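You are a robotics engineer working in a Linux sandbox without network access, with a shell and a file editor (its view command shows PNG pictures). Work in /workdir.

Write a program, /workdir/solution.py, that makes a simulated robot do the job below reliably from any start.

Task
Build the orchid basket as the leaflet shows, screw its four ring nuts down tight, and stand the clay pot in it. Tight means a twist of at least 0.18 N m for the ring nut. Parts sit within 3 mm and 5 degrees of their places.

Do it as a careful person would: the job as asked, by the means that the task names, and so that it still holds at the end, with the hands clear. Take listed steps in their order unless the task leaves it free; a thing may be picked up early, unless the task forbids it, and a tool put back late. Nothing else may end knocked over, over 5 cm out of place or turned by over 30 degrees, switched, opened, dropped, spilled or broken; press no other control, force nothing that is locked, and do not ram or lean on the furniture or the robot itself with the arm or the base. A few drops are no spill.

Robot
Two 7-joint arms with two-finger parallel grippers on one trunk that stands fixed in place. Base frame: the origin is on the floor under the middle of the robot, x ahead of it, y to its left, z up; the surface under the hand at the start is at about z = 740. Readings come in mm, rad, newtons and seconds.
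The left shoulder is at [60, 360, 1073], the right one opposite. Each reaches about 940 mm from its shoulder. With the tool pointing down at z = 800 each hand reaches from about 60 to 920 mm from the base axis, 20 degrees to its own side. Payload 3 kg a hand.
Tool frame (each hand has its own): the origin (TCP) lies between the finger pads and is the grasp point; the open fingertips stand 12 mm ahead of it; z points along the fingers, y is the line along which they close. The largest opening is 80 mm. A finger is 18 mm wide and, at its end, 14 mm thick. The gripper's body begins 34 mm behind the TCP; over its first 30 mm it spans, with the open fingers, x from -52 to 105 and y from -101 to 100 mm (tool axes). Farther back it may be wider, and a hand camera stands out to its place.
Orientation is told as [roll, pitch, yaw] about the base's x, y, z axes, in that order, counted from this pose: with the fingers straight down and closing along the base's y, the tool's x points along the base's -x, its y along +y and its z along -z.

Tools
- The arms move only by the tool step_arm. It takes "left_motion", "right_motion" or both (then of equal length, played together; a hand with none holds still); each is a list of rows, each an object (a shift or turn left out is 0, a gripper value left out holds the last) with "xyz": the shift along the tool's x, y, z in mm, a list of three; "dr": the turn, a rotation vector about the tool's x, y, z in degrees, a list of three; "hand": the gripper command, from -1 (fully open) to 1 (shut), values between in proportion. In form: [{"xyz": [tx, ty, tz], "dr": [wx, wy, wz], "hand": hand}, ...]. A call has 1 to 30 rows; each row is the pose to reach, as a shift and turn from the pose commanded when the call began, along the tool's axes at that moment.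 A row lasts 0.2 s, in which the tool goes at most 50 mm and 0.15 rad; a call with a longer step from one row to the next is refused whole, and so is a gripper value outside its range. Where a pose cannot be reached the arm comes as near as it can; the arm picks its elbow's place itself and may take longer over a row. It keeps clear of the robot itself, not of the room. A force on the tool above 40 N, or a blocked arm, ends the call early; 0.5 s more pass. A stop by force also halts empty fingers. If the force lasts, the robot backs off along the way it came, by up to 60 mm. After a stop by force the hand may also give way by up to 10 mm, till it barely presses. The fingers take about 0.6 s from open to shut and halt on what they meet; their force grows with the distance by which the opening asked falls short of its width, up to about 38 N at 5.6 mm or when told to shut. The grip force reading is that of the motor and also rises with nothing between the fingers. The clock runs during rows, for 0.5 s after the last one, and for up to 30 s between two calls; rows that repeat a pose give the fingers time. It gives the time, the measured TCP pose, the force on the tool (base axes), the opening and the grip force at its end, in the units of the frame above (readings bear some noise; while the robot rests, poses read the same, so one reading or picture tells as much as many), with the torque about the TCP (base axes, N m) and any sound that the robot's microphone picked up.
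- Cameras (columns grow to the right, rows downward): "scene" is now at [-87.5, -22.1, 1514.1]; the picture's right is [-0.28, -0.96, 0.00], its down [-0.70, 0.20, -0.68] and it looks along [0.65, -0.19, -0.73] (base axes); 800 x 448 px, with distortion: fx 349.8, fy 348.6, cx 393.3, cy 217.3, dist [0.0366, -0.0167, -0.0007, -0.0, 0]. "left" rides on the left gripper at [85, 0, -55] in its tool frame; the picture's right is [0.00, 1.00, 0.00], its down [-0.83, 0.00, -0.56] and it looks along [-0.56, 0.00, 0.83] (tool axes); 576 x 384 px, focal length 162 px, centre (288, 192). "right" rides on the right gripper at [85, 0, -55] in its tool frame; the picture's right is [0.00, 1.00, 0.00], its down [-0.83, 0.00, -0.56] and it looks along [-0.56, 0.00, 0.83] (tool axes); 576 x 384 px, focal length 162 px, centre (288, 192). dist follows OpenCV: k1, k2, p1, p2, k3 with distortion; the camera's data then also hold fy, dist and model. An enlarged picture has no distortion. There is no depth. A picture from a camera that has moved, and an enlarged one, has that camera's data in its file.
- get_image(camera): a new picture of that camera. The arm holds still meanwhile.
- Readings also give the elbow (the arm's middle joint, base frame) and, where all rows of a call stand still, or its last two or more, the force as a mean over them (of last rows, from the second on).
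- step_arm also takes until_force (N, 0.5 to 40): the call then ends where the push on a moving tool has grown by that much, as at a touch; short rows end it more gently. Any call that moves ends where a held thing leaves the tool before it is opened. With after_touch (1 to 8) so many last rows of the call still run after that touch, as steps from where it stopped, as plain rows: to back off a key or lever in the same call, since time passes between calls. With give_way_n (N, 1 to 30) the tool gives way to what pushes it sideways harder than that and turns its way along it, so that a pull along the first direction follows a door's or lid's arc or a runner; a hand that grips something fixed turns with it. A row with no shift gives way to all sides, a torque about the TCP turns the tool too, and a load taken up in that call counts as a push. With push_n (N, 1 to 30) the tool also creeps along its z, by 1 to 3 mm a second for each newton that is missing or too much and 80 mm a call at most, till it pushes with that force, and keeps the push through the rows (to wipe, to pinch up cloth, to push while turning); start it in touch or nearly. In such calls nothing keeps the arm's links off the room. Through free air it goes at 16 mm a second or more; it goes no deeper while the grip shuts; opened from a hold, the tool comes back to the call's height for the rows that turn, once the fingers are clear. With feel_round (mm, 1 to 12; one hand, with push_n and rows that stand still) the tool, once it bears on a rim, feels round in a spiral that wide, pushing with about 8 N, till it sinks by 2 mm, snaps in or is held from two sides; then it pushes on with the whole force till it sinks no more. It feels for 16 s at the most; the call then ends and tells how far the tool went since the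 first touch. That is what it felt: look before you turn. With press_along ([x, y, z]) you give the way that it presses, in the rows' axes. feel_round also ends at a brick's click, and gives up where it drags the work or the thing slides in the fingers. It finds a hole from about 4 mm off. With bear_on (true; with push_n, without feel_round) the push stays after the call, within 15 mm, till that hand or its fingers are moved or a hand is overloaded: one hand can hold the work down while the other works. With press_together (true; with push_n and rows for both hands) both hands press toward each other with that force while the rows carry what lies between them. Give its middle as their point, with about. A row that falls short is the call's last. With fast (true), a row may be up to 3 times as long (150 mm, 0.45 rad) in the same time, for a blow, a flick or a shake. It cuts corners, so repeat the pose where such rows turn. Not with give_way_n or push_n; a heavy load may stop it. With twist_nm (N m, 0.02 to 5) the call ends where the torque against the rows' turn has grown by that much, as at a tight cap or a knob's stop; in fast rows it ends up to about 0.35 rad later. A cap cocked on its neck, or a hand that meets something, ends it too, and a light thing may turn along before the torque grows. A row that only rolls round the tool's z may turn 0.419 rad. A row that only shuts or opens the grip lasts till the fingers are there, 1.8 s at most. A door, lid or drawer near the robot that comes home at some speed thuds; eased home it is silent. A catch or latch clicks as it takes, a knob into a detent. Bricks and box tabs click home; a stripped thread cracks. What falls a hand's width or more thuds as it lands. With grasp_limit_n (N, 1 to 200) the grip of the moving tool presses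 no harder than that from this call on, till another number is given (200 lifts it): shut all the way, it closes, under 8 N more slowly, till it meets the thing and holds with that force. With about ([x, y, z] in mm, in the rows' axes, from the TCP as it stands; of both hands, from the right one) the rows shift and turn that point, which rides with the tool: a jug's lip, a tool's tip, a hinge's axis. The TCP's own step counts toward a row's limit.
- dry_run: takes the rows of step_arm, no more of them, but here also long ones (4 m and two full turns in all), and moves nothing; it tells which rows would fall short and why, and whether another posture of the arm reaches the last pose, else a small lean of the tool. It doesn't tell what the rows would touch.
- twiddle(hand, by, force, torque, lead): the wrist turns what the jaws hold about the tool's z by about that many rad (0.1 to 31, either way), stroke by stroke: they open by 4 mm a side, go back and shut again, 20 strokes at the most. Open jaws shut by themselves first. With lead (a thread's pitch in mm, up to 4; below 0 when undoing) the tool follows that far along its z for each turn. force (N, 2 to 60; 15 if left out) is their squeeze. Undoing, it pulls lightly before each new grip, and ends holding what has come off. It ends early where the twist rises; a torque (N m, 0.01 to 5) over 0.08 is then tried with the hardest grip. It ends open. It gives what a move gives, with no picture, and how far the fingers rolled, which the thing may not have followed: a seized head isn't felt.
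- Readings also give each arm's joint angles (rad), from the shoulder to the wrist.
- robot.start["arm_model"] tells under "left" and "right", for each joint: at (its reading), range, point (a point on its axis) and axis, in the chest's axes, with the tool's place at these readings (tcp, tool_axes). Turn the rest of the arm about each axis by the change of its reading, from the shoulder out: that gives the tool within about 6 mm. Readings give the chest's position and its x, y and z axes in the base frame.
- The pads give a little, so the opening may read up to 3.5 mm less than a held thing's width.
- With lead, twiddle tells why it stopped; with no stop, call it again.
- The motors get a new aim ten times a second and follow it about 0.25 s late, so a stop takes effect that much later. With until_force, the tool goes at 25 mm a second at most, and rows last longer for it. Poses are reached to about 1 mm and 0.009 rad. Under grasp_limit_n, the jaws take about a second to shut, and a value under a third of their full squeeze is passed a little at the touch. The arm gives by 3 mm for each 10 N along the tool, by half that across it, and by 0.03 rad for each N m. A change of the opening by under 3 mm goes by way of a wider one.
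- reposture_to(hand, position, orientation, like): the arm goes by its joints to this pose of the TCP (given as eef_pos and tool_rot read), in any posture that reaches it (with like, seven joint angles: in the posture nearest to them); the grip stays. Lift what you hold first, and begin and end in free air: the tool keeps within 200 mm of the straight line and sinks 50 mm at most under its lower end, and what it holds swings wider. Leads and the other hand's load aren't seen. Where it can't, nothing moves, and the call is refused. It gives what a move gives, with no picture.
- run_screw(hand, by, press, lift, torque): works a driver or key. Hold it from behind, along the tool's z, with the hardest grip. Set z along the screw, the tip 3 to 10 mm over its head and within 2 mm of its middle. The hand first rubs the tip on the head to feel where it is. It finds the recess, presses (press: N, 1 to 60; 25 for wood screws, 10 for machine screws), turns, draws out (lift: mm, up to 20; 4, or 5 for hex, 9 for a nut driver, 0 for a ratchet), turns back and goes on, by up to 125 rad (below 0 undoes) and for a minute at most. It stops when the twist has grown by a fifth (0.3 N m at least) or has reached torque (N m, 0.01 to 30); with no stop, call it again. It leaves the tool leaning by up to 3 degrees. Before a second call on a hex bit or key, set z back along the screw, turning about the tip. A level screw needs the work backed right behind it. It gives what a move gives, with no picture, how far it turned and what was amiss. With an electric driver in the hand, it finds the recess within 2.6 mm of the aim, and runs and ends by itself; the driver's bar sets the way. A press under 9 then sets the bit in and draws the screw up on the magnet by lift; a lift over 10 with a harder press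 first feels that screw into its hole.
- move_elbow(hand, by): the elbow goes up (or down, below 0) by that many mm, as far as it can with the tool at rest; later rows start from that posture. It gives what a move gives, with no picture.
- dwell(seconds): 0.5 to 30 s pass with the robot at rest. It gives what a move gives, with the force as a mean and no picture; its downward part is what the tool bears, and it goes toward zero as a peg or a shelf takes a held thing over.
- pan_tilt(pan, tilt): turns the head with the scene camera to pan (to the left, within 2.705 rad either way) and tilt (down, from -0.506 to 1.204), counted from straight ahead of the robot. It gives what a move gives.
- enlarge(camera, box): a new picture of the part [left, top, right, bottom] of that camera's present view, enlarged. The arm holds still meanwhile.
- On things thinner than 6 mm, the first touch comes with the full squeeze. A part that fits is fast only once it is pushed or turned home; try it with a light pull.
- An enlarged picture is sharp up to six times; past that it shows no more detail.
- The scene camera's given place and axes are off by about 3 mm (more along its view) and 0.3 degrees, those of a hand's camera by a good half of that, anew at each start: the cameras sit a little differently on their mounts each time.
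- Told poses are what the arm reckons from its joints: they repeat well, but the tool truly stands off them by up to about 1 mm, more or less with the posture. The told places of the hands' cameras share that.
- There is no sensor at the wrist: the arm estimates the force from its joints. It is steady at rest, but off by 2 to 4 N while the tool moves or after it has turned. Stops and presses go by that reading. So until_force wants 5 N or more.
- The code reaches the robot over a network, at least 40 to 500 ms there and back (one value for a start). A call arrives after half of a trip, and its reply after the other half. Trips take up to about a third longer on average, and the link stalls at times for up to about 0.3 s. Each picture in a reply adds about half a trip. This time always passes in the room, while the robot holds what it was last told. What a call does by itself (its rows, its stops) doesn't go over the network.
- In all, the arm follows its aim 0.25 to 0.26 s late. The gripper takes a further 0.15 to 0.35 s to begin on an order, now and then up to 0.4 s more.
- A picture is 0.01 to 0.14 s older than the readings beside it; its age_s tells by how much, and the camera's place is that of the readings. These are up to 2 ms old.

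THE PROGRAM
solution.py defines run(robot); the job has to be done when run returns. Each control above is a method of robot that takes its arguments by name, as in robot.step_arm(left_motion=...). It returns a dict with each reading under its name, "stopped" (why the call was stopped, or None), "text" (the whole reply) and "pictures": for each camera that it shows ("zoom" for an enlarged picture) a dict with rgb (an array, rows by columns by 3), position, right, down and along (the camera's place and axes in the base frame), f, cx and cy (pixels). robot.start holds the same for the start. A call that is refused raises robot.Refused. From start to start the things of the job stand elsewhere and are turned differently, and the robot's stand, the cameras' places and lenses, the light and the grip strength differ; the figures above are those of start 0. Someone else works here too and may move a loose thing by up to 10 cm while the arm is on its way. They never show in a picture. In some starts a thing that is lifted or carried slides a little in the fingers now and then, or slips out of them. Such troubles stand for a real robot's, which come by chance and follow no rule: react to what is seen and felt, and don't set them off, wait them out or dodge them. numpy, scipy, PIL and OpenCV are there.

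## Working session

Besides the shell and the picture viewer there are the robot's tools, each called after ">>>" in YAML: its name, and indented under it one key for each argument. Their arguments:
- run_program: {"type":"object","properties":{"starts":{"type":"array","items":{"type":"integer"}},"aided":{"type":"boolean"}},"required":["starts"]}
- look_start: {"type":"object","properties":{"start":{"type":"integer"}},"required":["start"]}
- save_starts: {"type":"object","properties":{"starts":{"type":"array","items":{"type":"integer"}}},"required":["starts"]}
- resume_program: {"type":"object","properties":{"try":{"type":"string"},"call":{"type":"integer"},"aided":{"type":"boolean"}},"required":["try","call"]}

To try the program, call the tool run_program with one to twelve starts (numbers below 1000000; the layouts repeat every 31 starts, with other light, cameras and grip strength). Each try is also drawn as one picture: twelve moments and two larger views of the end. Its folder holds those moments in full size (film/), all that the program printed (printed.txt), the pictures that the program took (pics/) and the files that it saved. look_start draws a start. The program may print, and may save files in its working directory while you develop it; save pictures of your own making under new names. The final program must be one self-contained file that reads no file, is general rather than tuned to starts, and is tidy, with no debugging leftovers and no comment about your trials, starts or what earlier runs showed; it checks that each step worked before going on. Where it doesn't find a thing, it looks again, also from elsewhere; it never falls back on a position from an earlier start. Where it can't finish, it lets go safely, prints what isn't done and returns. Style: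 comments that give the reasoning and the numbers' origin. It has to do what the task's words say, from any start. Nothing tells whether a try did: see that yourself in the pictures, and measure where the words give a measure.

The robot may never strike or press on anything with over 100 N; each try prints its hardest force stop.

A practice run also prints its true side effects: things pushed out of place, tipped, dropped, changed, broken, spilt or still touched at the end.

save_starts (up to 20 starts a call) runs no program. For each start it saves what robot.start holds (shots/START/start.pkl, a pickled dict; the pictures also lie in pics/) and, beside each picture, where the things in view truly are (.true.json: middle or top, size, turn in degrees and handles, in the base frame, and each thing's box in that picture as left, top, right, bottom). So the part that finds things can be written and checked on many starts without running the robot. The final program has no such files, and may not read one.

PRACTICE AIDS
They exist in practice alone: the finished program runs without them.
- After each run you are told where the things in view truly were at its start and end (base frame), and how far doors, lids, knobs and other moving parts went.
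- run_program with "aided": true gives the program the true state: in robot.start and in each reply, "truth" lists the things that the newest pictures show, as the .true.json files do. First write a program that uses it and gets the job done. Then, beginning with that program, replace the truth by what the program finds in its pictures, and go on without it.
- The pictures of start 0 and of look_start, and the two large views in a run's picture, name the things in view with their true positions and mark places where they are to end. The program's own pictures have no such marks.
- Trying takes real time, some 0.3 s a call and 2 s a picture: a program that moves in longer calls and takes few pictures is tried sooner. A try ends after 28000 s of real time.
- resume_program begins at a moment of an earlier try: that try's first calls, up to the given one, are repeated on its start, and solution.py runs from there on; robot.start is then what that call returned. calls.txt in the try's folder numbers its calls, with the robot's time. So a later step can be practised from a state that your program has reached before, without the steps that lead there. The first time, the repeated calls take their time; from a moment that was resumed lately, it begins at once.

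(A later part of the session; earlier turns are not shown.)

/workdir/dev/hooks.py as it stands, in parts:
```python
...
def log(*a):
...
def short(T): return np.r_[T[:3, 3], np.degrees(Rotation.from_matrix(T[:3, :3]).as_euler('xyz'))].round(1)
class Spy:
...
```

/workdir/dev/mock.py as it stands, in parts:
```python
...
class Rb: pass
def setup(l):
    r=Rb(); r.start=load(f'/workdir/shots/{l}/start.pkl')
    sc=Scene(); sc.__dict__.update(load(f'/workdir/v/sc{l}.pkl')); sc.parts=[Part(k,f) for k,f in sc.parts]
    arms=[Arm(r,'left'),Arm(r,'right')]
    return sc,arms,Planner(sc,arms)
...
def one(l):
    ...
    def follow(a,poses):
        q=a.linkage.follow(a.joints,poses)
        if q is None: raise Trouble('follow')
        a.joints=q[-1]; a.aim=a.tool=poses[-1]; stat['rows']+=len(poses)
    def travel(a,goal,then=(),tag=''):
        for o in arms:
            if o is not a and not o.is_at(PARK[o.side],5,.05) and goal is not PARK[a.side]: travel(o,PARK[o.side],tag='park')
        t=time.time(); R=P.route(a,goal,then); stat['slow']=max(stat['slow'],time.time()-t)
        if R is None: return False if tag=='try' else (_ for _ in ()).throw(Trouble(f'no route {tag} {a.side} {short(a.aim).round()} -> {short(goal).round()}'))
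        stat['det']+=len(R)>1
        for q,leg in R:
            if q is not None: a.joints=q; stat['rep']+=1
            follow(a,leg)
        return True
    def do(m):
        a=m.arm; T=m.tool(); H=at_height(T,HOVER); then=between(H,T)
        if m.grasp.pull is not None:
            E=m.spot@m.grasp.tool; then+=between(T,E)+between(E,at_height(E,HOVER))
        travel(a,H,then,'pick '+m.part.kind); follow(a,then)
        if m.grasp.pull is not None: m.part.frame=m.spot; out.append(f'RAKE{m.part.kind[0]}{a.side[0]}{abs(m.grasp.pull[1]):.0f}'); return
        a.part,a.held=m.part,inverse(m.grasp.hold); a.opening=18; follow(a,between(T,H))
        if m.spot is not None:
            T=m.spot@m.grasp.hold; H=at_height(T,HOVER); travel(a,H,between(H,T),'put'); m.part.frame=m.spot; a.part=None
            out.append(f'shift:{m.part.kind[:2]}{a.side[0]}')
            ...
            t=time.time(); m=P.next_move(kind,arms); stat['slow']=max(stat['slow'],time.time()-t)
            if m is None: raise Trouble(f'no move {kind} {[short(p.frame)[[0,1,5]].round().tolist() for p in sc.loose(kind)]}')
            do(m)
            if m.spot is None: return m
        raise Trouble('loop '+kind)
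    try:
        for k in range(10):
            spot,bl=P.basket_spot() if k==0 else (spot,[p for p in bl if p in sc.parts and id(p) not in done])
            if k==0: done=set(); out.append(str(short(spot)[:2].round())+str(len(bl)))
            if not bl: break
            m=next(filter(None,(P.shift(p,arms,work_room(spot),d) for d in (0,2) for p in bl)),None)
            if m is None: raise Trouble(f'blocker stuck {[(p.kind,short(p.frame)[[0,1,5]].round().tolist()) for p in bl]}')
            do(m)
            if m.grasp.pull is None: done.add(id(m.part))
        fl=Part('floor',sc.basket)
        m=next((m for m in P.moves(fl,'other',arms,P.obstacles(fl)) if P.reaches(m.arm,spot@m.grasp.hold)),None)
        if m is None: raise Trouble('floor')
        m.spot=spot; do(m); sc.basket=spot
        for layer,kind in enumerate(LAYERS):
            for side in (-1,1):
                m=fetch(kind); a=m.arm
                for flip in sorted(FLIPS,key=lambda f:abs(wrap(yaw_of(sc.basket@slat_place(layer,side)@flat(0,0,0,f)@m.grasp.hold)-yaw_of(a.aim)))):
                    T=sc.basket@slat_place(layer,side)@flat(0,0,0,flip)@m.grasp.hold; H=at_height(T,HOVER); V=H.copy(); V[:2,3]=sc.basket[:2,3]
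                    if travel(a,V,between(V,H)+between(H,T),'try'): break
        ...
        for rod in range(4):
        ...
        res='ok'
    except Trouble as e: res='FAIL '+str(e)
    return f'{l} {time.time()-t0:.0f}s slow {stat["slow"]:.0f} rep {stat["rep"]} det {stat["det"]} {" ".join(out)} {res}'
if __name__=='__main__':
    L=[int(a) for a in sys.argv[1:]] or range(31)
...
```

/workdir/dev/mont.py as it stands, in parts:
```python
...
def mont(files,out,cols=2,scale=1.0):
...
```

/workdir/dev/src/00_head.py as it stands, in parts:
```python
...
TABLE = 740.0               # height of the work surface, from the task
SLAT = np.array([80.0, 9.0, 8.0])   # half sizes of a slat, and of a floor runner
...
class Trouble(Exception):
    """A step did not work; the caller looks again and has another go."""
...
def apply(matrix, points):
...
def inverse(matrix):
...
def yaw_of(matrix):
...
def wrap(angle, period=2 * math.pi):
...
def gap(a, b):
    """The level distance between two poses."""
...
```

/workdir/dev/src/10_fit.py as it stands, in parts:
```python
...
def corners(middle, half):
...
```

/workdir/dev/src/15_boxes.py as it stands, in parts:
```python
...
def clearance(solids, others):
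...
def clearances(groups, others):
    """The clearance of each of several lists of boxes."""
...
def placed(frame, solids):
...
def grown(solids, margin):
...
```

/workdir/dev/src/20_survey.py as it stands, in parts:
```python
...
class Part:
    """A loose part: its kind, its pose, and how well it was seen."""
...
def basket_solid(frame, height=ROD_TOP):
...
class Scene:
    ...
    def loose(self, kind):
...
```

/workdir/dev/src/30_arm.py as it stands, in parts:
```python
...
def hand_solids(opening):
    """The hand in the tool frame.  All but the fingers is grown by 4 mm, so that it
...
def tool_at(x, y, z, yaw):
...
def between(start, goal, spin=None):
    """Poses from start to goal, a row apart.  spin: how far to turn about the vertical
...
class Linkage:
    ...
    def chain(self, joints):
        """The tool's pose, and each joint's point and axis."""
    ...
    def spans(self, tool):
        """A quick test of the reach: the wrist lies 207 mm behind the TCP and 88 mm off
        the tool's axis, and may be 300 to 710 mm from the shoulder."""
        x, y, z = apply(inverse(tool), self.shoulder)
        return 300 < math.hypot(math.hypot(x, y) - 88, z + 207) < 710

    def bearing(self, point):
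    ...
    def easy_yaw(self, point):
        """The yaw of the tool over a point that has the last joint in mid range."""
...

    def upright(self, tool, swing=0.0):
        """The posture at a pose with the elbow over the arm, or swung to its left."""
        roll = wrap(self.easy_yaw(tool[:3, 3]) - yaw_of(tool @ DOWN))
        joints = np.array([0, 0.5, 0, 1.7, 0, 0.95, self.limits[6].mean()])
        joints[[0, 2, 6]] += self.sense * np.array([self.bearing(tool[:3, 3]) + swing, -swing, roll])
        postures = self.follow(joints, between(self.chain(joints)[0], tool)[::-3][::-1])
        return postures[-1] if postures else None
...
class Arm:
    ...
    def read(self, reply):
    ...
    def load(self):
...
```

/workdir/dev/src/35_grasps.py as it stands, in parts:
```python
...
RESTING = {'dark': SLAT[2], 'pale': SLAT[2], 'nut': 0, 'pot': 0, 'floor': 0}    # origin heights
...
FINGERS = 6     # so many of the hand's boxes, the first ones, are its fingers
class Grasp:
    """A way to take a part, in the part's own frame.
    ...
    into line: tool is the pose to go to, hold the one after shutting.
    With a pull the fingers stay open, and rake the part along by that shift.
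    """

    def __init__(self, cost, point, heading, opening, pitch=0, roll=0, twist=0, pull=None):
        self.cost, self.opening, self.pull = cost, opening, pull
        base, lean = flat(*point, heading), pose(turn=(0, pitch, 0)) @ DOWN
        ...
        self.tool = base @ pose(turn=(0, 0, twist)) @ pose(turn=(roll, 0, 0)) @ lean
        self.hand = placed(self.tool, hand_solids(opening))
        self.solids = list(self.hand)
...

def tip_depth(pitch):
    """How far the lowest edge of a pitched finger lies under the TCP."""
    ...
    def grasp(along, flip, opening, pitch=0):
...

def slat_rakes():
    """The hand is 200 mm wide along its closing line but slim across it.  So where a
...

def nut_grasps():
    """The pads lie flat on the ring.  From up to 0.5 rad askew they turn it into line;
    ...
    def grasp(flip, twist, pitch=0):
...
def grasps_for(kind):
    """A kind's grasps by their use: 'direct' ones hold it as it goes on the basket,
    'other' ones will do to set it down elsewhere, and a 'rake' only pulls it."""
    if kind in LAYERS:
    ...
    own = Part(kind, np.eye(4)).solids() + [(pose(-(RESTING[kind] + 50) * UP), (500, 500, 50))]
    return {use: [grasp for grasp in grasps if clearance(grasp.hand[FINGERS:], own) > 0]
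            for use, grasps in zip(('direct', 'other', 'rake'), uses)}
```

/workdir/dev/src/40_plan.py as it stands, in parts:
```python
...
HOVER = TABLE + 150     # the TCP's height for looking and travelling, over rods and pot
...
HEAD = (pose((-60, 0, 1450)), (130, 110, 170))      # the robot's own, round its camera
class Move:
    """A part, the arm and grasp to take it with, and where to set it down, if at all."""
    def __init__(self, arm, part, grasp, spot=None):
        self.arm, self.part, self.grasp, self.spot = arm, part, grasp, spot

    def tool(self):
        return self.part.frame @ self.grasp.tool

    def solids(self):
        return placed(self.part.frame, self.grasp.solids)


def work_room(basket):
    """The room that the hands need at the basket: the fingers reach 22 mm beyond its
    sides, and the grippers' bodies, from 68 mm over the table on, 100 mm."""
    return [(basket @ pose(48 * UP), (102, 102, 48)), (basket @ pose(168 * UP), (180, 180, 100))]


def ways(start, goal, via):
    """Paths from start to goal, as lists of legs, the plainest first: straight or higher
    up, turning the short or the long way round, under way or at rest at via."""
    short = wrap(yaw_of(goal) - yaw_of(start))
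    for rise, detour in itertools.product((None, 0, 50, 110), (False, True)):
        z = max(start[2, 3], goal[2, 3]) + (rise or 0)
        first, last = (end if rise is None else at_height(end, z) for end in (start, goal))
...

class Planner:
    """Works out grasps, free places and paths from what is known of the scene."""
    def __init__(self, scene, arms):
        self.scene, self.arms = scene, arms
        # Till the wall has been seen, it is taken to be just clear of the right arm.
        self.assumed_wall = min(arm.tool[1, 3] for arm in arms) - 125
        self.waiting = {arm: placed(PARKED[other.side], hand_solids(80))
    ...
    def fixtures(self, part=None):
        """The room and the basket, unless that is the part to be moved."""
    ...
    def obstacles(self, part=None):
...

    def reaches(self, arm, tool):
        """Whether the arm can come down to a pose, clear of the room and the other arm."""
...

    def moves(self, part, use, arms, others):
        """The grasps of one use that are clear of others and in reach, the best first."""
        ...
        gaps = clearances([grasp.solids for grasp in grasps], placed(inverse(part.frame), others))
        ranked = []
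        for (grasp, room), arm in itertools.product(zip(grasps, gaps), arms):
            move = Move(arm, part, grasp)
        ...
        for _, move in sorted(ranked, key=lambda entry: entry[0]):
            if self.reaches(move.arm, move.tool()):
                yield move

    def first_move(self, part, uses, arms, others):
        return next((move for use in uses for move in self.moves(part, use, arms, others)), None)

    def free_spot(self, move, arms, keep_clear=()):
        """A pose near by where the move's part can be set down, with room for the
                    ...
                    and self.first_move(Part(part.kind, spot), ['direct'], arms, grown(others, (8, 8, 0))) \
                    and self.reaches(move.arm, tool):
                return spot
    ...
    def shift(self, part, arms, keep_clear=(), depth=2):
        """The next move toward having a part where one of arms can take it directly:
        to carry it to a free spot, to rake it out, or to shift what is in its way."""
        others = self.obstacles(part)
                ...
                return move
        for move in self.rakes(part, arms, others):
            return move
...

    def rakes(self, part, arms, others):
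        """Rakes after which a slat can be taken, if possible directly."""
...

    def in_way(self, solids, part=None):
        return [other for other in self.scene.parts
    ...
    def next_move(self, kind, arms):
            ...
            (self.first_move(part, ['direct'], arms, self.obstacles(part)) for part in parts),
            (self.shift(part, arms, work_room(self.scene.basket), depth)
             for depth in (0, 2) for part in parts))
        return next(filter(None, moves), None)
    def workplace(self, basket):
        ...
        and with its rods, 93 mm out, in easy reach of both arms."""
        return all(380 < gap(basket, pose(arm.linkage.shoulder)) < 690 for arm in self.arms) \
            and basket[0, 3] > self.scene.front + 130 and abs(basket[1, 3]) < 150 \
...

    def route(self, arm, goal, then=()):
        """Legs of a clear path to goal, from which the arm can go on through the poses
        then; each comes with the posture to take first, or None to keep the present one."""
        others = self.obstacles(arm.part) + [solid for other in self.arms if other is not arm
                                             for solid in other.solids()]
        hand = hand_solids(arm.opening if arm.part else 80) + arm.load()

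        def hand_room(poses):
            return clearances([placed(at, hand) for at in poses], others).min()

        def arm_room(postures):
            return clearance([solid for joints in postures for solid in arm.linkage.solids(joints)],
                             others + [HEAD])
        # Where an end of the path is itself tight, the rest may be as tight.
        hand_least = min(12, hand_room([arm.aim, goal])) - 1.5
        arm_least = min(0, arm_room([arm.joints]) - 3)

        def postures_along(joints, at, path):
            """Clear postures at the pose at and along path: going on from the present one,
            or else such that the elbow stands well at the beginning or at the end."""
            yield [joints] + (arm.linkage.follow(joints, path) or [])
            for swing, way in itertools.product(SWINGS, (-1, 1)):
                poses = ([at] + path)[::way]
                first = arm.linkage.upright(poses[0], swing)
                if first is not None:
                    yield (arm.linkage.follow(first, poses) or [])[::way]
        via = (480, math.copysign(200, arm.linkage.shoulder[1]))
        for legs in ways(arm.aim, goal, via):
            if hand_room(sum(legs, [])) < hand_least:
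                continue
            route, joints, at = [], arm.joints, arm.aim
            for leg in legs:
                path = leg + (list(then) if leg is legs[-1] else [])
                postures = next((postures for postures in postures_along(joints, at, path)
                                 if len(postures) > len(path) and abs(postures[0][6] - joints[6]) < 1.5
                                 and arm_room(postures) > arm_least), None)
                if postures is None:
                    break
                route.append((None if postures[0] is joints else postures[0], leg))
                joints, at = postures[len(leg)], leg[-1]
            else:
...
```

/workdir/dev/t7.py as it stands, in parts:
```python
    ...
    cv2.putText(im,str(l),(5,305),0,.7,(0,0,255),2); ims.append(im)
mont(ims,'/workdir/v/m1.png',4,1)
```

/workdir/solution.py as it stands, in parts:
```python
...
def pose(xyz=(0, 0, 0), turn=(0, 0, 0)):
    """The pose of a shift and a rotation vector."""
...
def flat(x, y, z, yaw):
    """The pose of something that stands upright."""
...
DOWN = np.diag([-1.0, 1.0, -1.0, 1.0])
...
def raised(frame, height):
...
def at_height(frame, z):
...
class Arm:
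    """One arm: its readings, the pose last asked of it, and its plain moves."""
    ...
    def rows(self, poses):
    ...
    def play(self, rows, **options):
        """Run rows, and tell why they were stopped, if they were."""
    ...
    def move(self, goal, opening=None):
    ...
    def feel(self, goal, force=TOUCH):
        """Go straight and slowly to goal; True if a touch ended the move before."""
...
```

```bash
cd /workdir; cd $(ls -d runs/* | tail -1); cat log.txt; cut -c1-170 calls.log
```

```text
before ([563.0, 42.0, 748.0], -83.0, 0) [-0.3 -0.3  0.6] [ 563.4   41.7  767.6 -179.9   -0.1 -179.8]
[ 1.8 -1.4 -3.1]
after ([561.0, 42.0, 748.0], -83.0, 0)
before ([622.0, 71.0, 748.0], -85.0, 0) [ 0.5 -1.2  1.7] [ 621.5  124.6  770.2 -179.9   22.9  179.8]
[ 2.2 -0.2  1.6]
after ([620.0, 71.0, 748.0], -84.0, 0)
before ([689.0, 37.0, 748.0], 91.0, 0) [ 0.9 -0.4 -0.1] [688.3  90.  769.6 180.   17.1  89.9]
[-0.2 -0.3 -1.8]
after ([689.0, 40.0, 748.0], 90.0, 0)
before ([735.0, 20.0, 748.0], -89.0, 0) [-1.   3.   8.6] [ 737.1   19.2  770.1 -179.9   28.9 -179.9]
[ 4.2 -0.9  5.7]
after ([710.0, 20.0, 748.0], -88.0, 0)
1 1.6 step_arm l 4  [562.8  41.5 889.7] [0.  0.1 0.3] o 0.0 F [-0.7  0.2  1.5] Tz 0.18  
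2 3.0 step_arm l 3  [563.3  41.3 780. ] [-0.1  0.1  0.2] o 0.0 F [-0.8  1.8  1.5] Tz -0.18  
3 4.8 step_arm l 1 {'until_force': 6} [563.4  41.7 767.6] [-0.1  0.1  0.2] o 0.0 F [-0.3 -0.3  0.6] Tz 0.42 stopped in row 1 (left hand): the force on the tool changed by
4 7.3 step_arm l 8  [523.1  42.  767.8] [-0.1  0.1  0.2] o 0.0 F [ 1.8 -1.4 -3.1] Tz 0.33  
5 8.8 step_arm l 3  [523.2  42.  890.1] [-0.1  0.   0.2] o 0.0 F [ 0.2 -0.7 -0.8] Tz -0.03  
6 10.4 step_arm l 3  [620.8 125.8 890. ] [ -0.1 -22.6  -0.2] o 0.0 F [ 0.3  1.3 -1.9] Tz 0.3  
7 11.8 step_arm l 3  [621.9 125.4 782.9] [ -0.1 -22.9  -0.1] o 0.0 F [-1.7  1.9  0.1] Tz 0.2  
8 13.6 step_arm l 1 {'until_force': 6} [621.5 124.6 770.2] [ -0.1 -22.9  -0.2] o 0.0 F [ 0.5 -1.2  1.7] Tz -0.08 stopped in row 1 (left hand): the force on the tool chang
9 16.1 step_arm l 8  [591.5 125.4 770.3] [ -0.1 -22.9  -0.2] o 0.0 F [ 2.2 -0.2  1.6] Tz 0.08  
10 17.5 step_arm l 3  [590.9 125.4 890.2] [ -0.1 -22.9  -0.3] o 0.0 F [ 2.6  0.8 -1.4] Tz 0.13  
11 20.8 step_arm l 12  [688.3  91.2 890.1] [  0.  -17.2 -90.3] o 0.0 F [ 4.8 -4.6  3.8] Tz -0.22  
12 22.3 step_arm l 3  [688.7  90.9 782.7] [  0.1 -17.2 -90.1] o 0.0 F [ 5.8 -2.7  3.9] Tz -0.34  
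13 24.0 step_arm l 1 {'until_force': 6} [688.3  90.  769.6] [  0.  -17.1 -90.1] o 0.0 F [ 0.9 -0.4 -0.1] Tz 0.2 stopped in row 1 (left hand): the force on the tool change
14 26.5 step_arm l 8  [688.  140.5 769.6] [  0.  -17.2 -90.1] o 0.0 F [-0.2 -0.3 -1.8] Tz 0.13  
15 27.9 step_arm l 3  [688.2 141.8 889.2] [  0.  -17.1 -90. ] o 0.0 F [ 0.1 -0.3 -1.8] Tz 0.28  
16 31.4 step_arm l 13  [736.7  20.5 890.4] [ -0.2 -28.7   0.4] o 0.0 F [-2.4  4.3 -3.5] Tz 0.06  
17 33.0 step_arm l 3  [736.5  19.5 783.1] [  0.  -28.7   0.1] o 0.0 F [-5.6  2.4 -1.7] Tz 0.18  
18 34.5 step_arm l 1 {'until_force': 12} [737.1  19.2 770.1] [ -0.1 -28.9   0.1] o 0.0 F [-1.   3.   8.6] Tz -0.01  
19 37.0 step_arm l 8  [713.3  19.1 770.1] [ -0.2 -29.1   0.1] o 0.0 F [ 4.2 -0.9  5.7] Tz 0.04  
20 38.6 step_arm l 3  [711.7  20.  885. ] [  0.  -28.7   0. ] o 0.0 F [ 0.8  1.6 -1.3] Tz -0.36  
```

```bash
cd /workdir/dev; cat > x1.py <<'E'
def run(robot):
    R=Spy(robot); L=Arm(R,'left')
    def slat(x,y): 
        t=min((t for t in R.truth if 'slat' in t['name']),key=lambda t:math.hypot(t['centre'][0]-x,t['centre'][1]-y)); return t['centre'],t['yaw'],t.get('tilt')
    for (x,y),along,tilt,head,pull,off in (((563,42),0,0,math.pi/2,(-50,60),0),((622,71),65,0.4,0,(-50,0),-3),((688,37),65,0.3,math.pi/2,(0,70),0),((734,20),0,0.6,0,(-20,0),-4),((714,20),0,0.15,0,(60,0),4)):
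        c,yaw,_=slat(x,y); yaw=math.radians(yaw); e=np.array([math.cos(yaw),math.sin(yaw),0]); e*=np.sign(e[1])
        p=np.array(c)+along*e+(off,0,0); p[2]=756
        T=pose(p)@flat(0,0,0,head-math.pi*(head>0))@pose(turn=(0,-tilt,0))@DOWN@pose((-9.5*(tilt>0),0,-12))
        L.move(at_height(T,890),0); L.move(raised(T,12)); L.feel(raised(T,-6)); log('before',slat(x,y),L.force,short(L.tool))
        G=pose((*pull,0))@L.aim
        L.play(L.rows([L.aim]*2+[pose((pull[0]*k/8,pull[1]*k/8,0))@L.aim for k in range(1,9)]),push_n=8,press_along=(-L.aim[2,:3]).tolist()); L.aim=L.tool; log(L.force,short(L.tool))
        L.move(at_height(G,890)); log('after',slat(x+pull[0],y+pull[1]),pull)
E
cat src/*.py hooks.py x1.py > ../solution.py
```

```text
(no output)
```

>>> run_program:
  starts: [0]
  aided: true

```text
start 0: the program ran to its end; ended at 55 s after 25 calls; force stops 2, the hardest at 40 N; side effects: none; picture: runs/019_start0/film.png
truly, at the start (base frame, mm): basket floor middle [665.0, -214.0, 792.0], turned 142.0 degrees; dark slat middle [515.0, -89.0, 748.0], turned 88.0 degrees; dark slat middle [563.0, 42.0, 748.0], turned -83.0 degrees; pale slat middle [474.0, -341.0, 748.0], turned -112.0 degrees; pale slat middle [580.0, -477.0, 748.0], turned -90.0 degrees; dark slat middle [622.0, 71.0, 748.0], turned -85.0 degrees; dark slat middle [688.0, 37.0, 748.0], turned 90.0 degrees; pale slat middle [503.0, -534.0, 748.0], turned -95.0 degrees; pale slat middle [683.0, -451.0, 748.0], turned -56.0 degrees; dark slat middle [734.0, 20.0, 748.0], turned -89.0 degrees; dark slat middle [884.0, 105.0, 748.0], turned -77.0 degrees; clay pot middle [842.0, -518.0, 785.0], turned 147.0 degrees; ring nut middle [441.0, -79.0, 761.0],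 turned -137.0 degrees; ring nut middle [463.0, 32.0, 761.0], turned 68.0 degrees; ring nut middle [456.0, -506.0, 761.0], turned -5.0 degrees; ring nut middle [447.0, -181.0, 761.0], turned 83.0 degrees
truly, at the end (base frame, mm): basket floor middle [665.0, -214.0, 792.0], turned 142.0 degrees; dark slat middle [515.0, -89.0, 748.0], turned 88.0 degrees; dark slat middle [513.0, 102.0, 748.0], turned -83.0 degrees; pale slat middle [474.0, -341.0, 748.0], turned -112.0 degrees; pale slat middle [580.0, -477.0, 748.0], turned -90.0 degrees; dark slat middle [572.0, 71.0, 748.0], turned -84.0 degrees; dark slat middle [688.0, 107.0, 748.0], turned 91.0 degrees; pale slat middle [503.0, -534.0, 748.0], turned -95.0 degrees; pale slat middle [683.0, -451.0, 748.0], turned -56.0 degrees; dark slat middle [747.0, 20.0, 749.0], turned -88.0 degrees; dark slat middle [884.0, 105.0, 748.0], turned -77.0 degrees; clay pot middle [842.0, -518.0, 785.0], turned 147.0 degrees; ring nut middle [441.0, -79.0, 761.0], turned -137.0 degrees; ring nut middle [463.0, 32.0, 761.0], turned 68.0 degrees; ring nut middle [456.0, -506.0, 761.0], turned -5.0 degrees; ring nut middle [447.0, -181.0, 761.0], turned 83.0 degrees
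```

```bash
cd /workdir; cd $(ls -d runs/* | tail -1); cat log.txt; grep push calls.log | cut -c1-250
```

```text
before ([563.0, 42.0, 748.0], -83.0, 0) [ 0.7  1.6 -1. ] [563.2  41.7 767.7 179.9   0.1  89.9]
[ 2.4 -2.9  7.8] [515.4  99.4 767.7 179.7   0.2  89.8]
after ([513.0, 102.0, 748.0], -83.0, 0) (-50, 60)
before ([622.0, 71.0, 748.0], -85.0, 0) [ 1.8 -0.5 -0.8] [617.2 135.7 770.1 179.9  22.8 180. ]
[ 2.5 -1.5  5.4] [ 569.1  135.4  769.8 -180.    23.2 -179.9]
after ([574.0, 71.0, 748.0], -84.0, 0) (-50, 0)
before ([689.0, 37.0, 748.0], 90.0, 0) [-0.9 -0.8  1. ] [ 688.9   96.   769.2 -179.9   17.3   90. ]
[-1.4 -3.1  7.7] [688.6 165.  769.3 180.   17.5  90. ]
after ([688.0, 107.0, 748.0], 91.0, 0) (0, 70)
before ([734.0, 20.0, 748.0], -89.0, 0) [ 1.7 -1.2  0.8] [730.8  20.5 770.4 179.9  34.2 179.9]
[4.6 1.  3.6] [710.7  19.8 760.5 179.9  33.8 180. ]
after ([735.0, 20.0, 748.0], -89.0, 0) (-20, 0)
before ([735.0, 20.0, 748.0], -89.0, 0) [ 0.8  1.4 -0.5] [ 747.4   20.8  768.5 -179.8    9.  -179.8]
[-2.   0.8 -1.3] [ 804.3   19.   752.6 -179.8    9.  -179.8]
after ([747.0, 20.0, 749.0], -88.0, 90) (60, 0)
4 9.0 step_arm l 10 {'push_n': 8} [515.4  99.4 767.7] [  0.3  -0.2 -90.2] o 0.0 F [ 2.4 -2.9  7.8] Tz -0.17  
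9 20.7 step_arm l 10 {'push_n': 8} [569.1 135.4 769.8] [  0.  -23.2   0.1] o 0.0 F [ 2.5 -1.5  5.4] Tz -0.02  
14 31.9 step_arm l 10 {'push_n': 8} [688.6 165.  769.3] [  0.  -17.5 -90. ] o 0.0 F [-1.4 -3.1  7.7] Tz -0.03  
19 43.1 step_arm l 10 {'push_n': 8} [710.7  19.8 760.5] [  0.1 -33.8   0. ] o 0.0 F [4.6 1.  3.6] Tz 0.05  
24 52.6 step_arm l 10 {'push_n': 8} [804.3  19.  752.6] [-0.2 -9.   0.2] o 0.0 F [-2.   0.8 -1.3] Tz -0.07 stopped in row 10 (left hand): the force on the tool passed its limit at 40 N (the readings are from after the stop); the commanded pose is now
```

```bash
cd /workdir/dev; python - <<'E'
p='src/35_grasps.py'; s=open(p).read()
s=s.replace('''    With a pull the fingers stay open, and rake the part along by that shift.
''','')
s=s.replace("twist=0, pull=None):\n        self.cost, self.opening, self.pull = cost, opening, pull","twist=0):\n        self.cost, self.opening = cost, opening")
old=s[s.index("        self.hand = placed("):s.index("def tip_depth")]
s=s.replace(old,"        self.solids = placed(self.tool, hand_solids(opening))\n\n\n")
old=s[s.index("def slat_rakes"):s.index("def nut_grasps")]
s=s.replace(old,'''def slat_presses():
    """The hand is 200 mm wide, too wide for a slat that lies along the leaflet or the
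    wall.  Such a slat, or one out of reach, is drawn out under the shut fingertips,
    which cling to it better than the table does.  They bear on its trailing side, as
    on the leading one they would roll it over."""
    presses = []
    for along, across, heading, pitch in itertools.product(
            (0, -35, 35, -64, 64), (-3.5, 3.5), np.arange(12) * math.pi / 6,
            (0, -0.25, 0.25, -0.5, 0.5, -0.7, 0.7)):
        edge = 9.5 * np.sign(pitch) * math.cos(pitch) - 12 * math.sin(pitch)
        point = (along - edge * math.cos(heading), across - edge * math.sin(heading),
                 SLAT[2] + tip_depth(pitch))
        presses.append(Grasp(abs(along) / 20 + 12 * abs(pitch), point, heading, 0, pitch))
        presses[-1].across = across
    return presses


''')
s=s.replace("slat_rakes()","slat_presses()").replace("and a 'rake' only pulls it","and a 'press' to draw it along").replace("'rake'","'press'").replace("grasp.hand[FINGERS:]","grasp.solids[FINGERS:]")
open(p,'w').write(s)

p='src/30_arm.py'; s=open(p).read()
s=s.replace('''    def upright(self, tool, swing=0.0):
        """The posture at a pose with the elbow over the arm, or swung to its left."""
        roll = wrap(self.easy_yaw(tool[:3, 3]) - yaw_of(tool @ DOWN))
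        joints = np.array([0, 0.5, 0, 1.7, 0, 0.95, self.limits[6].mean()])
        joints[[0, 2, 6]] += self.sense * np.array([self.bearing(tool[:3, 3]) + swing, -swing, roll])
''','''    def roll(self, tool):
        """About how far from mid range the last joint is at a pose."""
        return wrap(self.easy_yaw(tool[:3, 3]) - yaw_of(tool @ DOWN))

    def upright(self, tool, swing=0.0):
        """The posture at a pose with the elbow over the arm, or swung to its left."""
        joints = np.array([0, 0.5, 0, 1.7, 0, 0.95, self.limits[6].mean()])
        joints[[0, 2, 6]] += self.sense * np.array(
            [self.bearing(tool[:3, 3]) + swing, -swing, self.roll(tool)])
''')
s=s.replace('''        """A quick test of the reach: the wrist lies 207 mm behind the TCP and 88 mm off
        the tool's axis, and may be 300 to 710 mm from the shoulder."""
        x, y, z = apply(inverse(tool), self.shoulder)
        return 300 < math.hypot(math.hypot(x, y) - 88, z + 207) < 710
''','''        """A quick test of the reach: the wrist lies 207 mm behind the TCP and 88 mm off
        the tool's axis, and may be 290 to 710 mm from the shoulder."""
        x, y, z = (self.shoulder - tool[:3, 3]) @ tool[:3, :3]
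        return 290 < math.hypot(math.hypot(x, y) - 88, z + 207) < 710 and abs(self.roll(tool)) < 2.55
''')
open(p,'w').write(s)

p='src/40_plan.py'; s=open(p).read()
old=s[s.index("    def solids(self):"):s.index("def work_room")]
s=s.replace(old,'''    def solids(self):
        """The room that it takes to get the part off its place."""
        hand = placed(self.part.frame, self.grasp.solids)
        if self.grasp.opening:
            return hand
        pull = (self.spot - self.part.frame)[:3, 3]
        return swept(hand, pull) + swept(grown(self.part.solids(), 3), pull)[1:]


def swept(solids, shift):
    count = math.ceil(np.linalg.norm(shift) / 20)
    return [solid for step in np.linspace(0 * shift, shift, count + 1)
            for solid in placed(pose(step), solids)]


''')
old=s[s.index("def ways("):s.index("class Planner")]
s=s.replace(old,'''def ways(start, goal, spin):
    """Paths from start to goal: the straight one, then ones that run ever higher up."""
    yield between(start, goal, spin)
    for rise in (0, 50, 110):
        first, last = (at_height(end, max(start[2, 3], goal[2, 3]) + rise) for end in (start, goal))
        yield between(start, first) + between(first, last, spin) + between(last, goal)


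''')
old=s[s.index("    def reaches(self"):s.index("    def moves(self")]
s=s.replace(old,'''    def reaches(self, arm, tool, others):
        """Whether the arm can come down to a pose, clear of others and the other arm."""
        if not arm.linkage.spans(tool):
            return False
        others = others + grown(self.waiting[arm], 30) + [HEAD]
        for swing in SWINGS:
            low = arm.linkage.upright(tool, swing)
            rise = low is not None and arm.linkage.follow(low, between(tool, at_height(tool, HOVER)))
            if rise and clearance(arm.linkage.solids(low) + arm.linkage.solids(rise[-1]), others) > 5:
                return True
        return False

''')
s=s.replace("self.reaches(move.arm, move.tool())","self.reaches(move.arm, move.tool(), others)").replace("self.reaches(move.arm, tool):","self.reaches(move.arm, tool, self.obstacles(part)):")
s=s.replace("to rake it out","to draw it out").replace("self.rakes(","self.drags(")
old=s[s.index("    def rakes(self"):s.index("    def in_way")]
s=s.replace(old,'''    def drags(self, part, arms, others):
        """Ways to draw a slat to where it can be taken, if possible directly."""
        presses = list(itertools.islice(self.moves(part, 'press', self.arms, others), 40))
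        pulls = [length * np.array([-math.cos(angle), math.sin(angle), 0])
                 for length in (40, 70, 100, 130, 170) for angle in (0, 0.4, -0.4, 0.8, -0.8, 1.3, -1.3)]
        pulls = [pull for pull in pulls
                 if presses and clearance(swept(grown(part.solids(), 3), pull)[1:], others) > 0]
        for (use, takers), pull in itertools.product((('direct', arms), ('other', self.arms)), pulls):
            spot = pose(pull) @ part.frame
            if not self.first_move(Part(part.kind, spot), [use], takers, grown(others, (8, 8, 0))):
                continue
            for press in presses:
                move = Move(press.arm, part, press.grasp, spot)
                if press.grasp.across * (pull @ part.frame[:3, 1]) <= 0 \\
                        and clearance(move.solids(), others) > 0 \\
                        and self.reaches(move.arm, spot @ move.grasp.tool, others):
                    yield move
                    break

''')
s=s.replace("all(380 < gap","all(450 < gap")
old=s[s.index("    def route(self"):]
s=s.replace(old,'''    def route(self, arm, goal, then=()):
        """A clear path to goal, from which the arm can go on through the poses then.
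        It comes in legs, each with the posture to take first, or None to keep the one."""
        others = self.obstacles(arm.part) + [solid for other in self.arms if other is not arm
                                             for solid in other.solids()]
        hand = hand_solids(arm.opening if arm.part else 80) + arm.load()
        linkage = arm.linkage

        def hand_room(poses):
            return clearances([placed(at, hand) for at in poses], others).min()

        def arm_room(postures):
            return clearance([solid for joints in postures for solid in linkage.solids(joints)],
                             others + [HEAD])
        # Where an end of the path is itself tight, the rest may be as tight.
        hand_least = min(12, hand_room([arm.aim, goal])) - 1.5
        arm_least = min(0, arm_room([arm.joints]) - 3)

        def postures_along(joints, poses):
            """Clear postures along poses: going on from joints, or else such that the
            elbow stands well at the end or at the beginning."""
            starts = ((linkage.upright(poses[end], swing), 1 + 2 * end)
                      for swing in SWINGS for end in (-1, 0))
            for first, way in itertools.chain([(joints, 1)], starts):
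                postures = first is not None and linkage.follow(first, poses[::way])
                if postures and abs(postures[::way][0][6] - joints[6]) < 1.5 \\
                        and np.abs(np.array(postures)[:, 2]).max() < 1.3 and arm_room(postures) > arm_least:
                    return postures[::way]
            return None
        # The way round that keeps the last joint within its range:
        spin = linkage.roll(arm.aim) - linkage.roll(goal) \\
            + linkage.bearing(goal[:3, 3]) - linkage.bearing(arm.aim[:3, 3])
        for path in ways(arm.aim, goal, spin):
            if hand_room(path) < hand_least:
                continue
            # A long turn of the hand swings the elbow, which is then set right under way.
            route, joints, at = [], arm.joints, arm.aim
            for first in range(0, len(path), 8):
                leg = path[first:first + 8]
                rest = list(then) if first + 8 >= len(path) else []
                postures = postures_along(joints, [at] + leg + rest)
                if postures is None:
                    break
                if np.abs(postures[0] - joints).max() > 0.05:
                    route.append((postures[0], leg))
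                else:
                    posture, before = route.pop() if route else (None, [])
                    route.append((posture, before + leg))
                joints, at = postures[len(leg)], leg[-1]
            else:
                return route
        return None


''')
open(p,'w').write(s)
p='mock.py'; s=open(p).read()
s=s.replace("m.grasp.pull is not None","not m.grasp.opening").replace("m.grasp.pull is None","m.grasp.opening").replace("f'RAKE{m.part.kind[0]}{a.side[0]}{abs(m.grasp.pull[1]):.0f}'","f'DRAG{m.part.kind[0]}{a.side[0]}{gap(T,E):.0f}/{math.degrees(math.acos(-T[2,2])):.0f}'").replace("P.reaches(m.arm,spot@m.grasp.hold)","P.reaches(m.arm,spot@m.grasp.hold,P.obstacles(fl))").replace("stat['det']+=len(R)>1","")
open(p,'w').write(s)
E
export OMP_NUM_THREADS=1 OPENBLAS_NUM_THREADS=1; time timeout 570 python mock.py | sed 's/shift://g; s/ det 0//'
```

```text
0 26s slow 10 rep 6 [460. 105.]3 dar DRAGdl40/0 DRAGdl40/0 DRAGdl40/0 DRAGdl40/0 DRAGdr40/0 DRAGdr40/0 DRAGdr40/0 DRAGdr40/0 DRAGdr40/0 flr dal DRAGdl70/29 FAIL no move nut [[461.0, 37.0, 71.0]]
1 18s slow 8 rep 5 [475.  45.]3 dar dar nur flr par dal DRAGdl40/0 ok
2 20s slow 16 rep 6 [430.  90.]2 dar DRAGdl40/0 dar flr DRAGpr70/14 DRAGpr40/0 dal ok
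3 4s slow 0 rep 5 [520.   0.]2 dal nur flr par ok
4 5s slow 2 rep 7 [520. -60.]3 par nur nul flr DRAGpr70/0 DRAGdl70/29 ok
5 70s slow 41 rep 2 [415. -60.]1 dal flr por DRAGpr40/0 dal nur nul ok
6 4s slow 2 rep 4 [475. 120.]1 dal flr par dal DRAGdl40/14 ok
7 4s slow 0 rep 7 [460. -45.]2 nur nul flr DRAGpr70/0 ok
8 23s slow 13 rep 6 [415. -30.]1 nul flr dal dal ok
9 24s slow 11 rep 6 [445.  30.]1 dar flr par dal dal nur FAIL pot route
10 4s slow 1 rep 0 [490. -60.]3 dal dal nur flr par DRAGpr70/14 FAIL no move dark [[882.0, 143.0, 32.0]]
11 10s slow 7 rep 6 [505. -30.]1 nul flr DRAGpr40/0 dal nul ok
12 4s slow 1 rep 8 [460. 105.]2 dar dar flr DRAGdr70/0 nur ok
13 6s slow 0 rep 5 [460.  15.]1 dar flr par DRAGdl70/14 ok
14 4s slow 0 rep 5 [595. -45.]2 nur nur flr par DRAGdr70/0 ok
15 25s slow 2 rep 8 [475.  45.]3 dar nur nur flr par dal ok
16 1s slow 0 rep 2 [415.  45.]1 nur flr FAIL follow
17 5s slow 1 rep 7 [430. -15.]2 dar dal flr par DRAGpr170/29 DRAGdl40/14 nur ok
18 65s slow 62 rep 3 [520.  30.]2 dar dar flr DRAGdl70/14 FAIL no move nut [[829.0, 49.0, 141.0]]
19 28s slow 21 rep 4 [415.  75.]1 dar flr DRAGpr40/0 DRAGdl70/14 nul ok
20 3s slow 1 rep 5 [610. -30.]1 dar flr dal nur FAIL no move nut [[828.0, -13.0, -2.0]]
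21 52s slow 0 rep 1 [520. -30.]2 nul DRAGpl40/0 DRAGpl40/0 DRAGpl40/0 DRAGpl40/0 DRAGpl40/0 DRAGpl40/0 DRAGpl40/14 DRAGpl40/29 DRAGpl40/29 FAIL no route park left [ 147. -208.  890.  180.   29.   27.] -> [ 380.  450. 1050.  180.    0.  180.]
22 17s slow 0 rep 0 [520.   0.]2 dar DRAGdl40/0 DRAGdl40/0 DRAGdl40/0 DRAGdl40/0 FAIL no route park left [ 310.  -40.  890.  180.   -0. -168.] -> [ 380.  450. 1050.  180.    0.  180.]
23 3s slow 1 rep 0 [580. -60.]1 dal flr par FAIL no route pick pale right [ 553. -418.  890.  180.    0.  129.] -> [ 525. -383.  890.  180.    0.  -51.]
24 9s slow 0 rep 2 [460. -90.]2 dar par flr DRAGpr70/29 FAIL no route pick pale right [ 804. -178.  890. -180.  -29.  -21.] -> [ 796. -163.  890.  180.   -0.   99.]
25 50s slow 16 rep 4 [445. -15.]1 dal flr par par dal nur nur ok
26 8s slow 1 rep 3 [ 550. -105.]4 dal dal nul nur flr par par dal FAIL no move nut [[774.0, -38.0, 61.0]]
27 9s slow 2 rep 5 [505.   0.]2 dal dar flr par par dal dal ok
28 5s slow 1 rep 3 [490. 120.]1 nul flr dal dal DRAGdl100/29 ok
29 5s slow 0 rep 4 [460.  75.]2 dar nur flr par DRAGdr70/14 okmultiprocessing.pool.RemoteTraceback: 
"""
Traceback (most recent call last):
  File "/workdir/dev/mock.py", line 59, in one
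    m=fetch(kind); a=m.arm
  File "/workdir/dev/mock.py", line 41, in fetch
    do(m)
    ~~^^^
  File "/workdir/dev/mock.py", line 32, in do
    if not m.grasp.opening: m.part.frame=m.spot; out.append(f'DRAG{m.part.kind[0]}{a.side[0]}{gap(T,E):.0f}/{math.degrees(math.acos(-T[2,2])):.0f}'); return
                                                                                                                          ~~~~~~~~~^^^^^^^^^
ValueError: math domain error
"""

The above exception was the direct cause of the following exception:

Traceback (most recent call last):
  File "/workdir/dev/mock.py", line 78, in <module>
    for r in Pl.imap(one,L): print(r,flush=True)
             ~~~~~~~^^^^^^^
ValueError: math domain error

real	4m21.459s
user	8m32.986s
sys	0m0.439s
```

```bash
cd /workdir/dev; python - <<'E'
p='src/40_plan.py'; s=open(p).read()
old=s[s.index("def ways("):s.index("class Planner")]
s=s.replace(old,'''def ways(linkage, start, goal):
    """Paths from start to goal: the straight one, then ones that run ever higher up,
    or that draw back to open space and turn the hand there."""
    def line(a, b):     # the way round that keeps the last joint within its range
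        return between(a, b, linkage.roll(a) - linkage.roll(b)
                       + linkage.bearing(b[:3, 3]) - linkage.bearing(a[:3, 3]))
    yield line(start, goal)
    via = (500, math.copysign(180, linkage.shoulder[1]))
    for rise in (0, 50, 110):
        z = max(start[2, 3], goal[2, 3]) + rise
        turns = [tool_at(*via, z, linkage.easy_yaw(via) - linkage.roll(end)) for end in (start, goal)]
        for stops in ([at_height(start, z), at_height(goal, z)], turns,
                      [at_height(start, z), *turns, at_height(goal, z)]):
            stops = [start, *stops, goal]
            yield [at for a, b in zip(stops, stops[1:]) for at in line(a, b)]


''')
old=s[s.index("        # The way round that keeps"):s.index("            if hand_room(path)")]
s=s.replace(old,"        for path in ways(linkage, arm.aim, goal):\n")
s=s.replace('''        self.scene, self.arms = scene, arms
''','''        self.scene, self.arms = scene, arms
        self.site = None    # where the basket is built
''')
old=s[s.index("    def free_spot"):s.index("    def drags")]
s=s.replace(old,'''    def can_take(self, part, spot, use, arms):
        """Whether a part could be taken from a spot, with the basket built beside it."""
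        others = grown(self.obstacles(part) + [basket_solid(self.site)], (5, 5, 0))
        return self.first_move(Part(part.kind, spot), [use], arms, others) is not None

    def free_spot(self, move, arms, keep_clear=()):
        """A pose near by where the move's part can be set down, with room for the
        fingers all round, and from where one of arms can take it directly."""
        part, others = move.part, self.obstacles(move.part)
        spots = [flat(x, y, TABLE + RESTING[part.kind], yaw_of(part.frame) + turn)
                 for x in np.arange(self.scene.front + 50, 800, 25) for y in range(-450, 300, 25)
                 for turn in np.arange(-3, 5) * math.pi / 4]
        spots = [spot for spot in spots if move.arm.linkage.spans(spot @ move.grasp.hold)]
        # The pot is tall enough to hinder the hand at parts well away from it.
        extra = 50 if part.kind == 'pot' else 0
        bounds = others + work_room(self.site) + list(keep_clear) \\
            + [(pose((self.scene.front - 500, 0, TABLE)), (500, 1000, 100))]
        gaps = clearances([grown(Part(part.kind, spot).solids(), (extra, extra, 0)) for spot in spots],
                          bounds) + extra
        ranked = [(gap(spot, part.frame) + 25 * abs(wrap(yaw_of(spot) - yaw_of(part.frame)))
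                   - 8 * min(room, 40 + extra), spot) for spot, room in zip(spots, gaps) if room > 22]
        hand = hand_solids(move.grasp.opening)
        for _, spot in sorted(ranked, key=lambda entry: entry[0])[:400]:
            tool = spot @ move.grasp.hold
            if clearance(placed(tool, hand), others) > 1 and self.reaches(move.arm, tool, others) \\
                    and self.can_take(part, spot, 'direct', arms):
                return spot
        return None

    def shift(self, part, arms, keep_clear=(), depth=2):
        """The next move toward having a part where one of arms can take it directly:
        to carry it to a free spot, to draw it out, or to shift what is in its way."""
        others = self.obstacles(part)
        carries = [move for arm in self.arms
                   for move in itertools.islice(self.moves(part, 'other', [arm], others), 2)]
        for move in sorted(carries, key=lambda move: move.cost):
            move.spot = self.free_spot(move, arms, keep_clear)
            if move.spot is not None:
                return move
        move = None if carries else next(self.drags(part, arms, others), None)
        if move or not depth:
            return move
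        wishes = list(itertools.islice(self.moves(part, 'other', self.arms, self.fixtures()), 8)) \\
            or list(itertools.islice(self.drags(part, arms, self.fixtures()), 4))
        for wish in sorted(wishes, key=lambda wish: len(self.in_way(wish.solids(), part))):
            for other in self.in_way(wish.solids(), part):
                move = self.shift(other, self.arms, [*keep_clear, *wish.solids()], depth - 1)
                if move:
                    return move
        return None

''')
s=s.replace("""            if not self.first_move(Part(part.kind, spot), [use], takers, grown(others, (8, 8, 0))):
""","""            if not self.first_move(Part(part.kind, spot), [use], takers, grown(others, (5, 5, 0))):
""")
s=s.replace("self.shift(part, arms, work_room(self.scene.basket), depth)\n             for depth","self.shift(part, arms, depth=depth) for depth")
s=s.replace("""        self.arm, self.part, self.grasp, self.spot = arm, part, grasp, spot
""","""        self.arm, self.part, self.grasp, self.spot = arm, part, grasp, spot
        self.cost = grasp.cost
""")
old=s[s.index("        ranked = []\n"):s.index("    def first_move")]
s=s.replace(old,'''        moves = []
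        for (grasp, room), arm in itertools.product(zip(grasps, gaps), arms):
            if room > 0.5:
                move = Move(arm, part, grasp)
                stretch = gap(move.tool(), pose(arm.linkage.shoulder))
                move.cost += abs(stretch - 550) / 60 - 0.7 * min(room, 10)
                moves.append(move)
        for move in sorted(moves, key=lambda move: move.cost):
            if self.reaches(move.arm, move.tool(), others):
                yield move

''')
open(p,'w').write(s)
p='mock.py'; s=open(p).read()
s=s.replace("P.shift(p,arms,work_room(spot),d)","P.shift(p,arms,(),d)").replace("if k==0: done=set();","if k==0: P.site=spot; done=set();").replace("math.acos(-T[2,2])","math.acos(min(1,-T[2,2]))")
s=s.replace("""        q=a.linkage.follow(a.joints,poses)
""","""        a.linkage.limits+=(-.1,.1); q=a.linkage.follow(a.joints,poses); a.linkage.limits-=(-.1,.1)
""").replace("raise Trouble('follow')","raise Trouble(f'follow {a.joints} {short(poses[0])} {short(poses[-1])}')")
s=s.replace("""    except Trouble as e: res='FAIL '+str(e)
""","""    except Trouble as e:
        res='FAIL '+str(e); pickle.dump((sc.__dict__|{'parts':[(p.kind,p.frame) for p in sc.parts]}),open(f'/workdir/v/sc{l+100}.pkl','wb'))
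""").replace("/shots/{l}/","/shots/{l%100}/")
open(p,'w').write(s)
E
export OMP_NUM_THREADS=1 OPENBLAS_NUM_THREADS=1; time timeout 570 python mock.py | sed 's/shift://g; s/ det 0//'
```

```text
0 3s slow 0 rep 3 [460. 105.]3 dal dal nur flr dal DRAGdl70/29 ok
1 3s slow 0 rep 5 [475.  45.]3 dal dal nul flr par dal dal ok
2 3s slow 0 rep 7 [430.  90.]2 dar dal flr DRAGpr70/14 DRAGpr40/0 dal ok
3 3s slow 0 rep 4 [520.   0.]2 dal nur flr par ok
4 5s slow 2 rep 3 [520. -60.]3 par nur nul flr DRAGpr70/0 DRAGdl70/29 ok
5 5s slow 1 rep 3 [415. -60.]1 dal flr por DRAGpr40/0 dal nur nul ok
6 3s slow 0 rep 3 [475. 120.]1 dal flr par dal DRAGdl40/14 ok
7 6s slow 0 rep 3 [460. -45.]2 nur nul flr DRAGpr70/0 ok
8 3s slow 0 rep 5 [415. -30.]1 nul flr dal dal ok
9 6s slow 3 rep 3 [445.  30.]1 dar flr par dal dal nur ok
10 3s slow 1 rep 3 [490. -60.]3 dal dal nur flr par DRAGpr70/14 FAIL no move dark [[882.0, 143.0, 32.0]]
11 3s slow 0 rep 3 [505. -30.]1 nul flr DRAGpr40/0 dal nul ok
12 6s slow 3 rep 4 [460. 105.]2 dar dal flr DRAGdr70/0 nur ok
13 3s slow 0 rep 3 [460.  15.]1 dal flr par DRAGdl70/14 ok
14 3s slow 0 rep 4 [595. -45.]2 nur nur flr par DRAGdr40/0 ok
15 4s slow 0 rep 8 [475.  45.]3 dar nul nul flr par dal ok
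16 1s slow 0 rep 2 [415.  45.]1 nur flr FAIL follow [ 0.14 -0.21  0.39  2.86  0.17  0.49  1.53] [ 375.09 -190.62  845.17  180.     -0.    113.92] [ 375.09 -190.62  755.5   180.     -0.    113.92]
17 3s slow 0 rep 6 [430. -15.]2 dar dar flr par DRAGpr170/29 DRAGdl40/14 nur ok
18 3s slow 0 rep 6 [520.  30.]2 dar dal flr DRAGdl70/14 nul ok
19 3s slow 0 rep 4 [415.  75.]1 dal flr DRAGpr40/0 DRAGdl40/14 nul ok
20 2s slow 0 rep 4 [610. -30.]1 dar flr dal nur FAIL no move nut [[828.0, -13.0, -2.0]]
21 3s slow 0 rep 3 [520. -30.]2 nul pal flr DRAGpr70/0 par dal ok
22 3s slow 0 rep 4 [520.   0.]2 dal dal flr dal ok
23 1s slow 0 rep 0 [580. -60.]1 dal flr par FAIL no route park right [ 580.  -60.  890. -180.    0.   91.] -> [ 380. -370. 1100.  180.    0.  180.]
24 4s slow 0 rep 3 [460. -90.]2 dar par flr DRAGpr70/29 dal DRAGdl70/29 ok
25 3s slow 0 rep 2 [445. -15.]1 dal flr par par dal nur nur ok
26 4s slow 1 rep 4 [ 550. -105.]4 dal dal nul nur flr par par dal FAIL no move nut [[774.0, -38.0, 61.0]]
27 3s slow 0 rep 2 [505.   0.]2 dal dal flr par par dal dal ok
28 4s slow 0 rep 2 [490. 120.]1 nul flr dal dal DRAGdl100/29 ok
29 4s slow 0 rep 3 [460.  75.]2 dal nur flr par DRAGdr70/14 ok
30 4s slow 0 rep 5 [445. -15.]2 nul nur flr par DRAGpr40/0 DRAGdl40/0 nur ok
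real	0m56.903s
user	1m48.497s
sys	0m0.504s
```

```bash
cd /workdir/dev; cat > dbg2.py <<'E'
from mock import *
ims=[]
def px(P): return np.stack([(520-P[...,1])/2.5,(1100-P[...,0])/2.5],-1)
def box(im,F,h,col):
    c=px(apply(F,corners((0,0,0),h))).astype(np.int32); cv2.polylines(im,[cv2.convexHull(c)],True,col,1)
for l,kind in [a.split(':') for a in sys.argv[1:]]:
    sc,arms,P=setup(int(l)+100); p=sc.loose(kind)[0]; im=np.full((340,480,3),255,np.uint8)
    for F,h in P.obstacles(): box(im,F,h,(0,0,0))
    for use in ('other','press'):
        G=grasps_for(kind)[use]
        for a in arms:
            sp=[g for g in G if a.linkage.spans(p.frame@g.tool)]
            gp=clearances([placed(p.frame,g.solids) for g in sp],P.fixtures())
            ok=[g for g,c in zip(sp,gp) if c>.5]
            print(l,use,a.side,len(G),len(sp),len(ok),gp.max(initial=-99).round(),sum(P.reaches(a,p.frame@g.tool,P.room()) for g in ok[:60]),sum(P.reaches(a,p.frame@g.tool,P.fixtures()) for g in ok[:60]))
            if sp:
                g=sp[gp.argmax()]
                for F,h in placed(p.frame,g.solids): box(im,F,h,(0,0,255) if use=='other' else (255,0,0))
    ims.append(im)
mont(ims,'/workdir/v/m1.png',3,1)
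E
python dbg2.py 10:dark 20:nut 26:nut
```

```text
10 other left 140 26 0 -58.0 0 0
10 other right 140 0 0 -99.0 0 0
10 press left 712 67 1 3.0 1 1
10 press right 712 0 0 -99.0 0 0
20 other left 104 4 1 3.0 1 0
20 other right 104 4 1 3.0 1 0
20 press left 0 0 0 -99.0 0 0
20 press right 0 0 0 -99.0 0 0
26 other left 104 19 3 11.0 3 0
26 other right 104 55 7 11.0 7 0
26 press left 0 0 0 -99.0 0 0
26 press right 0 0 0 -99.0 0 0
```

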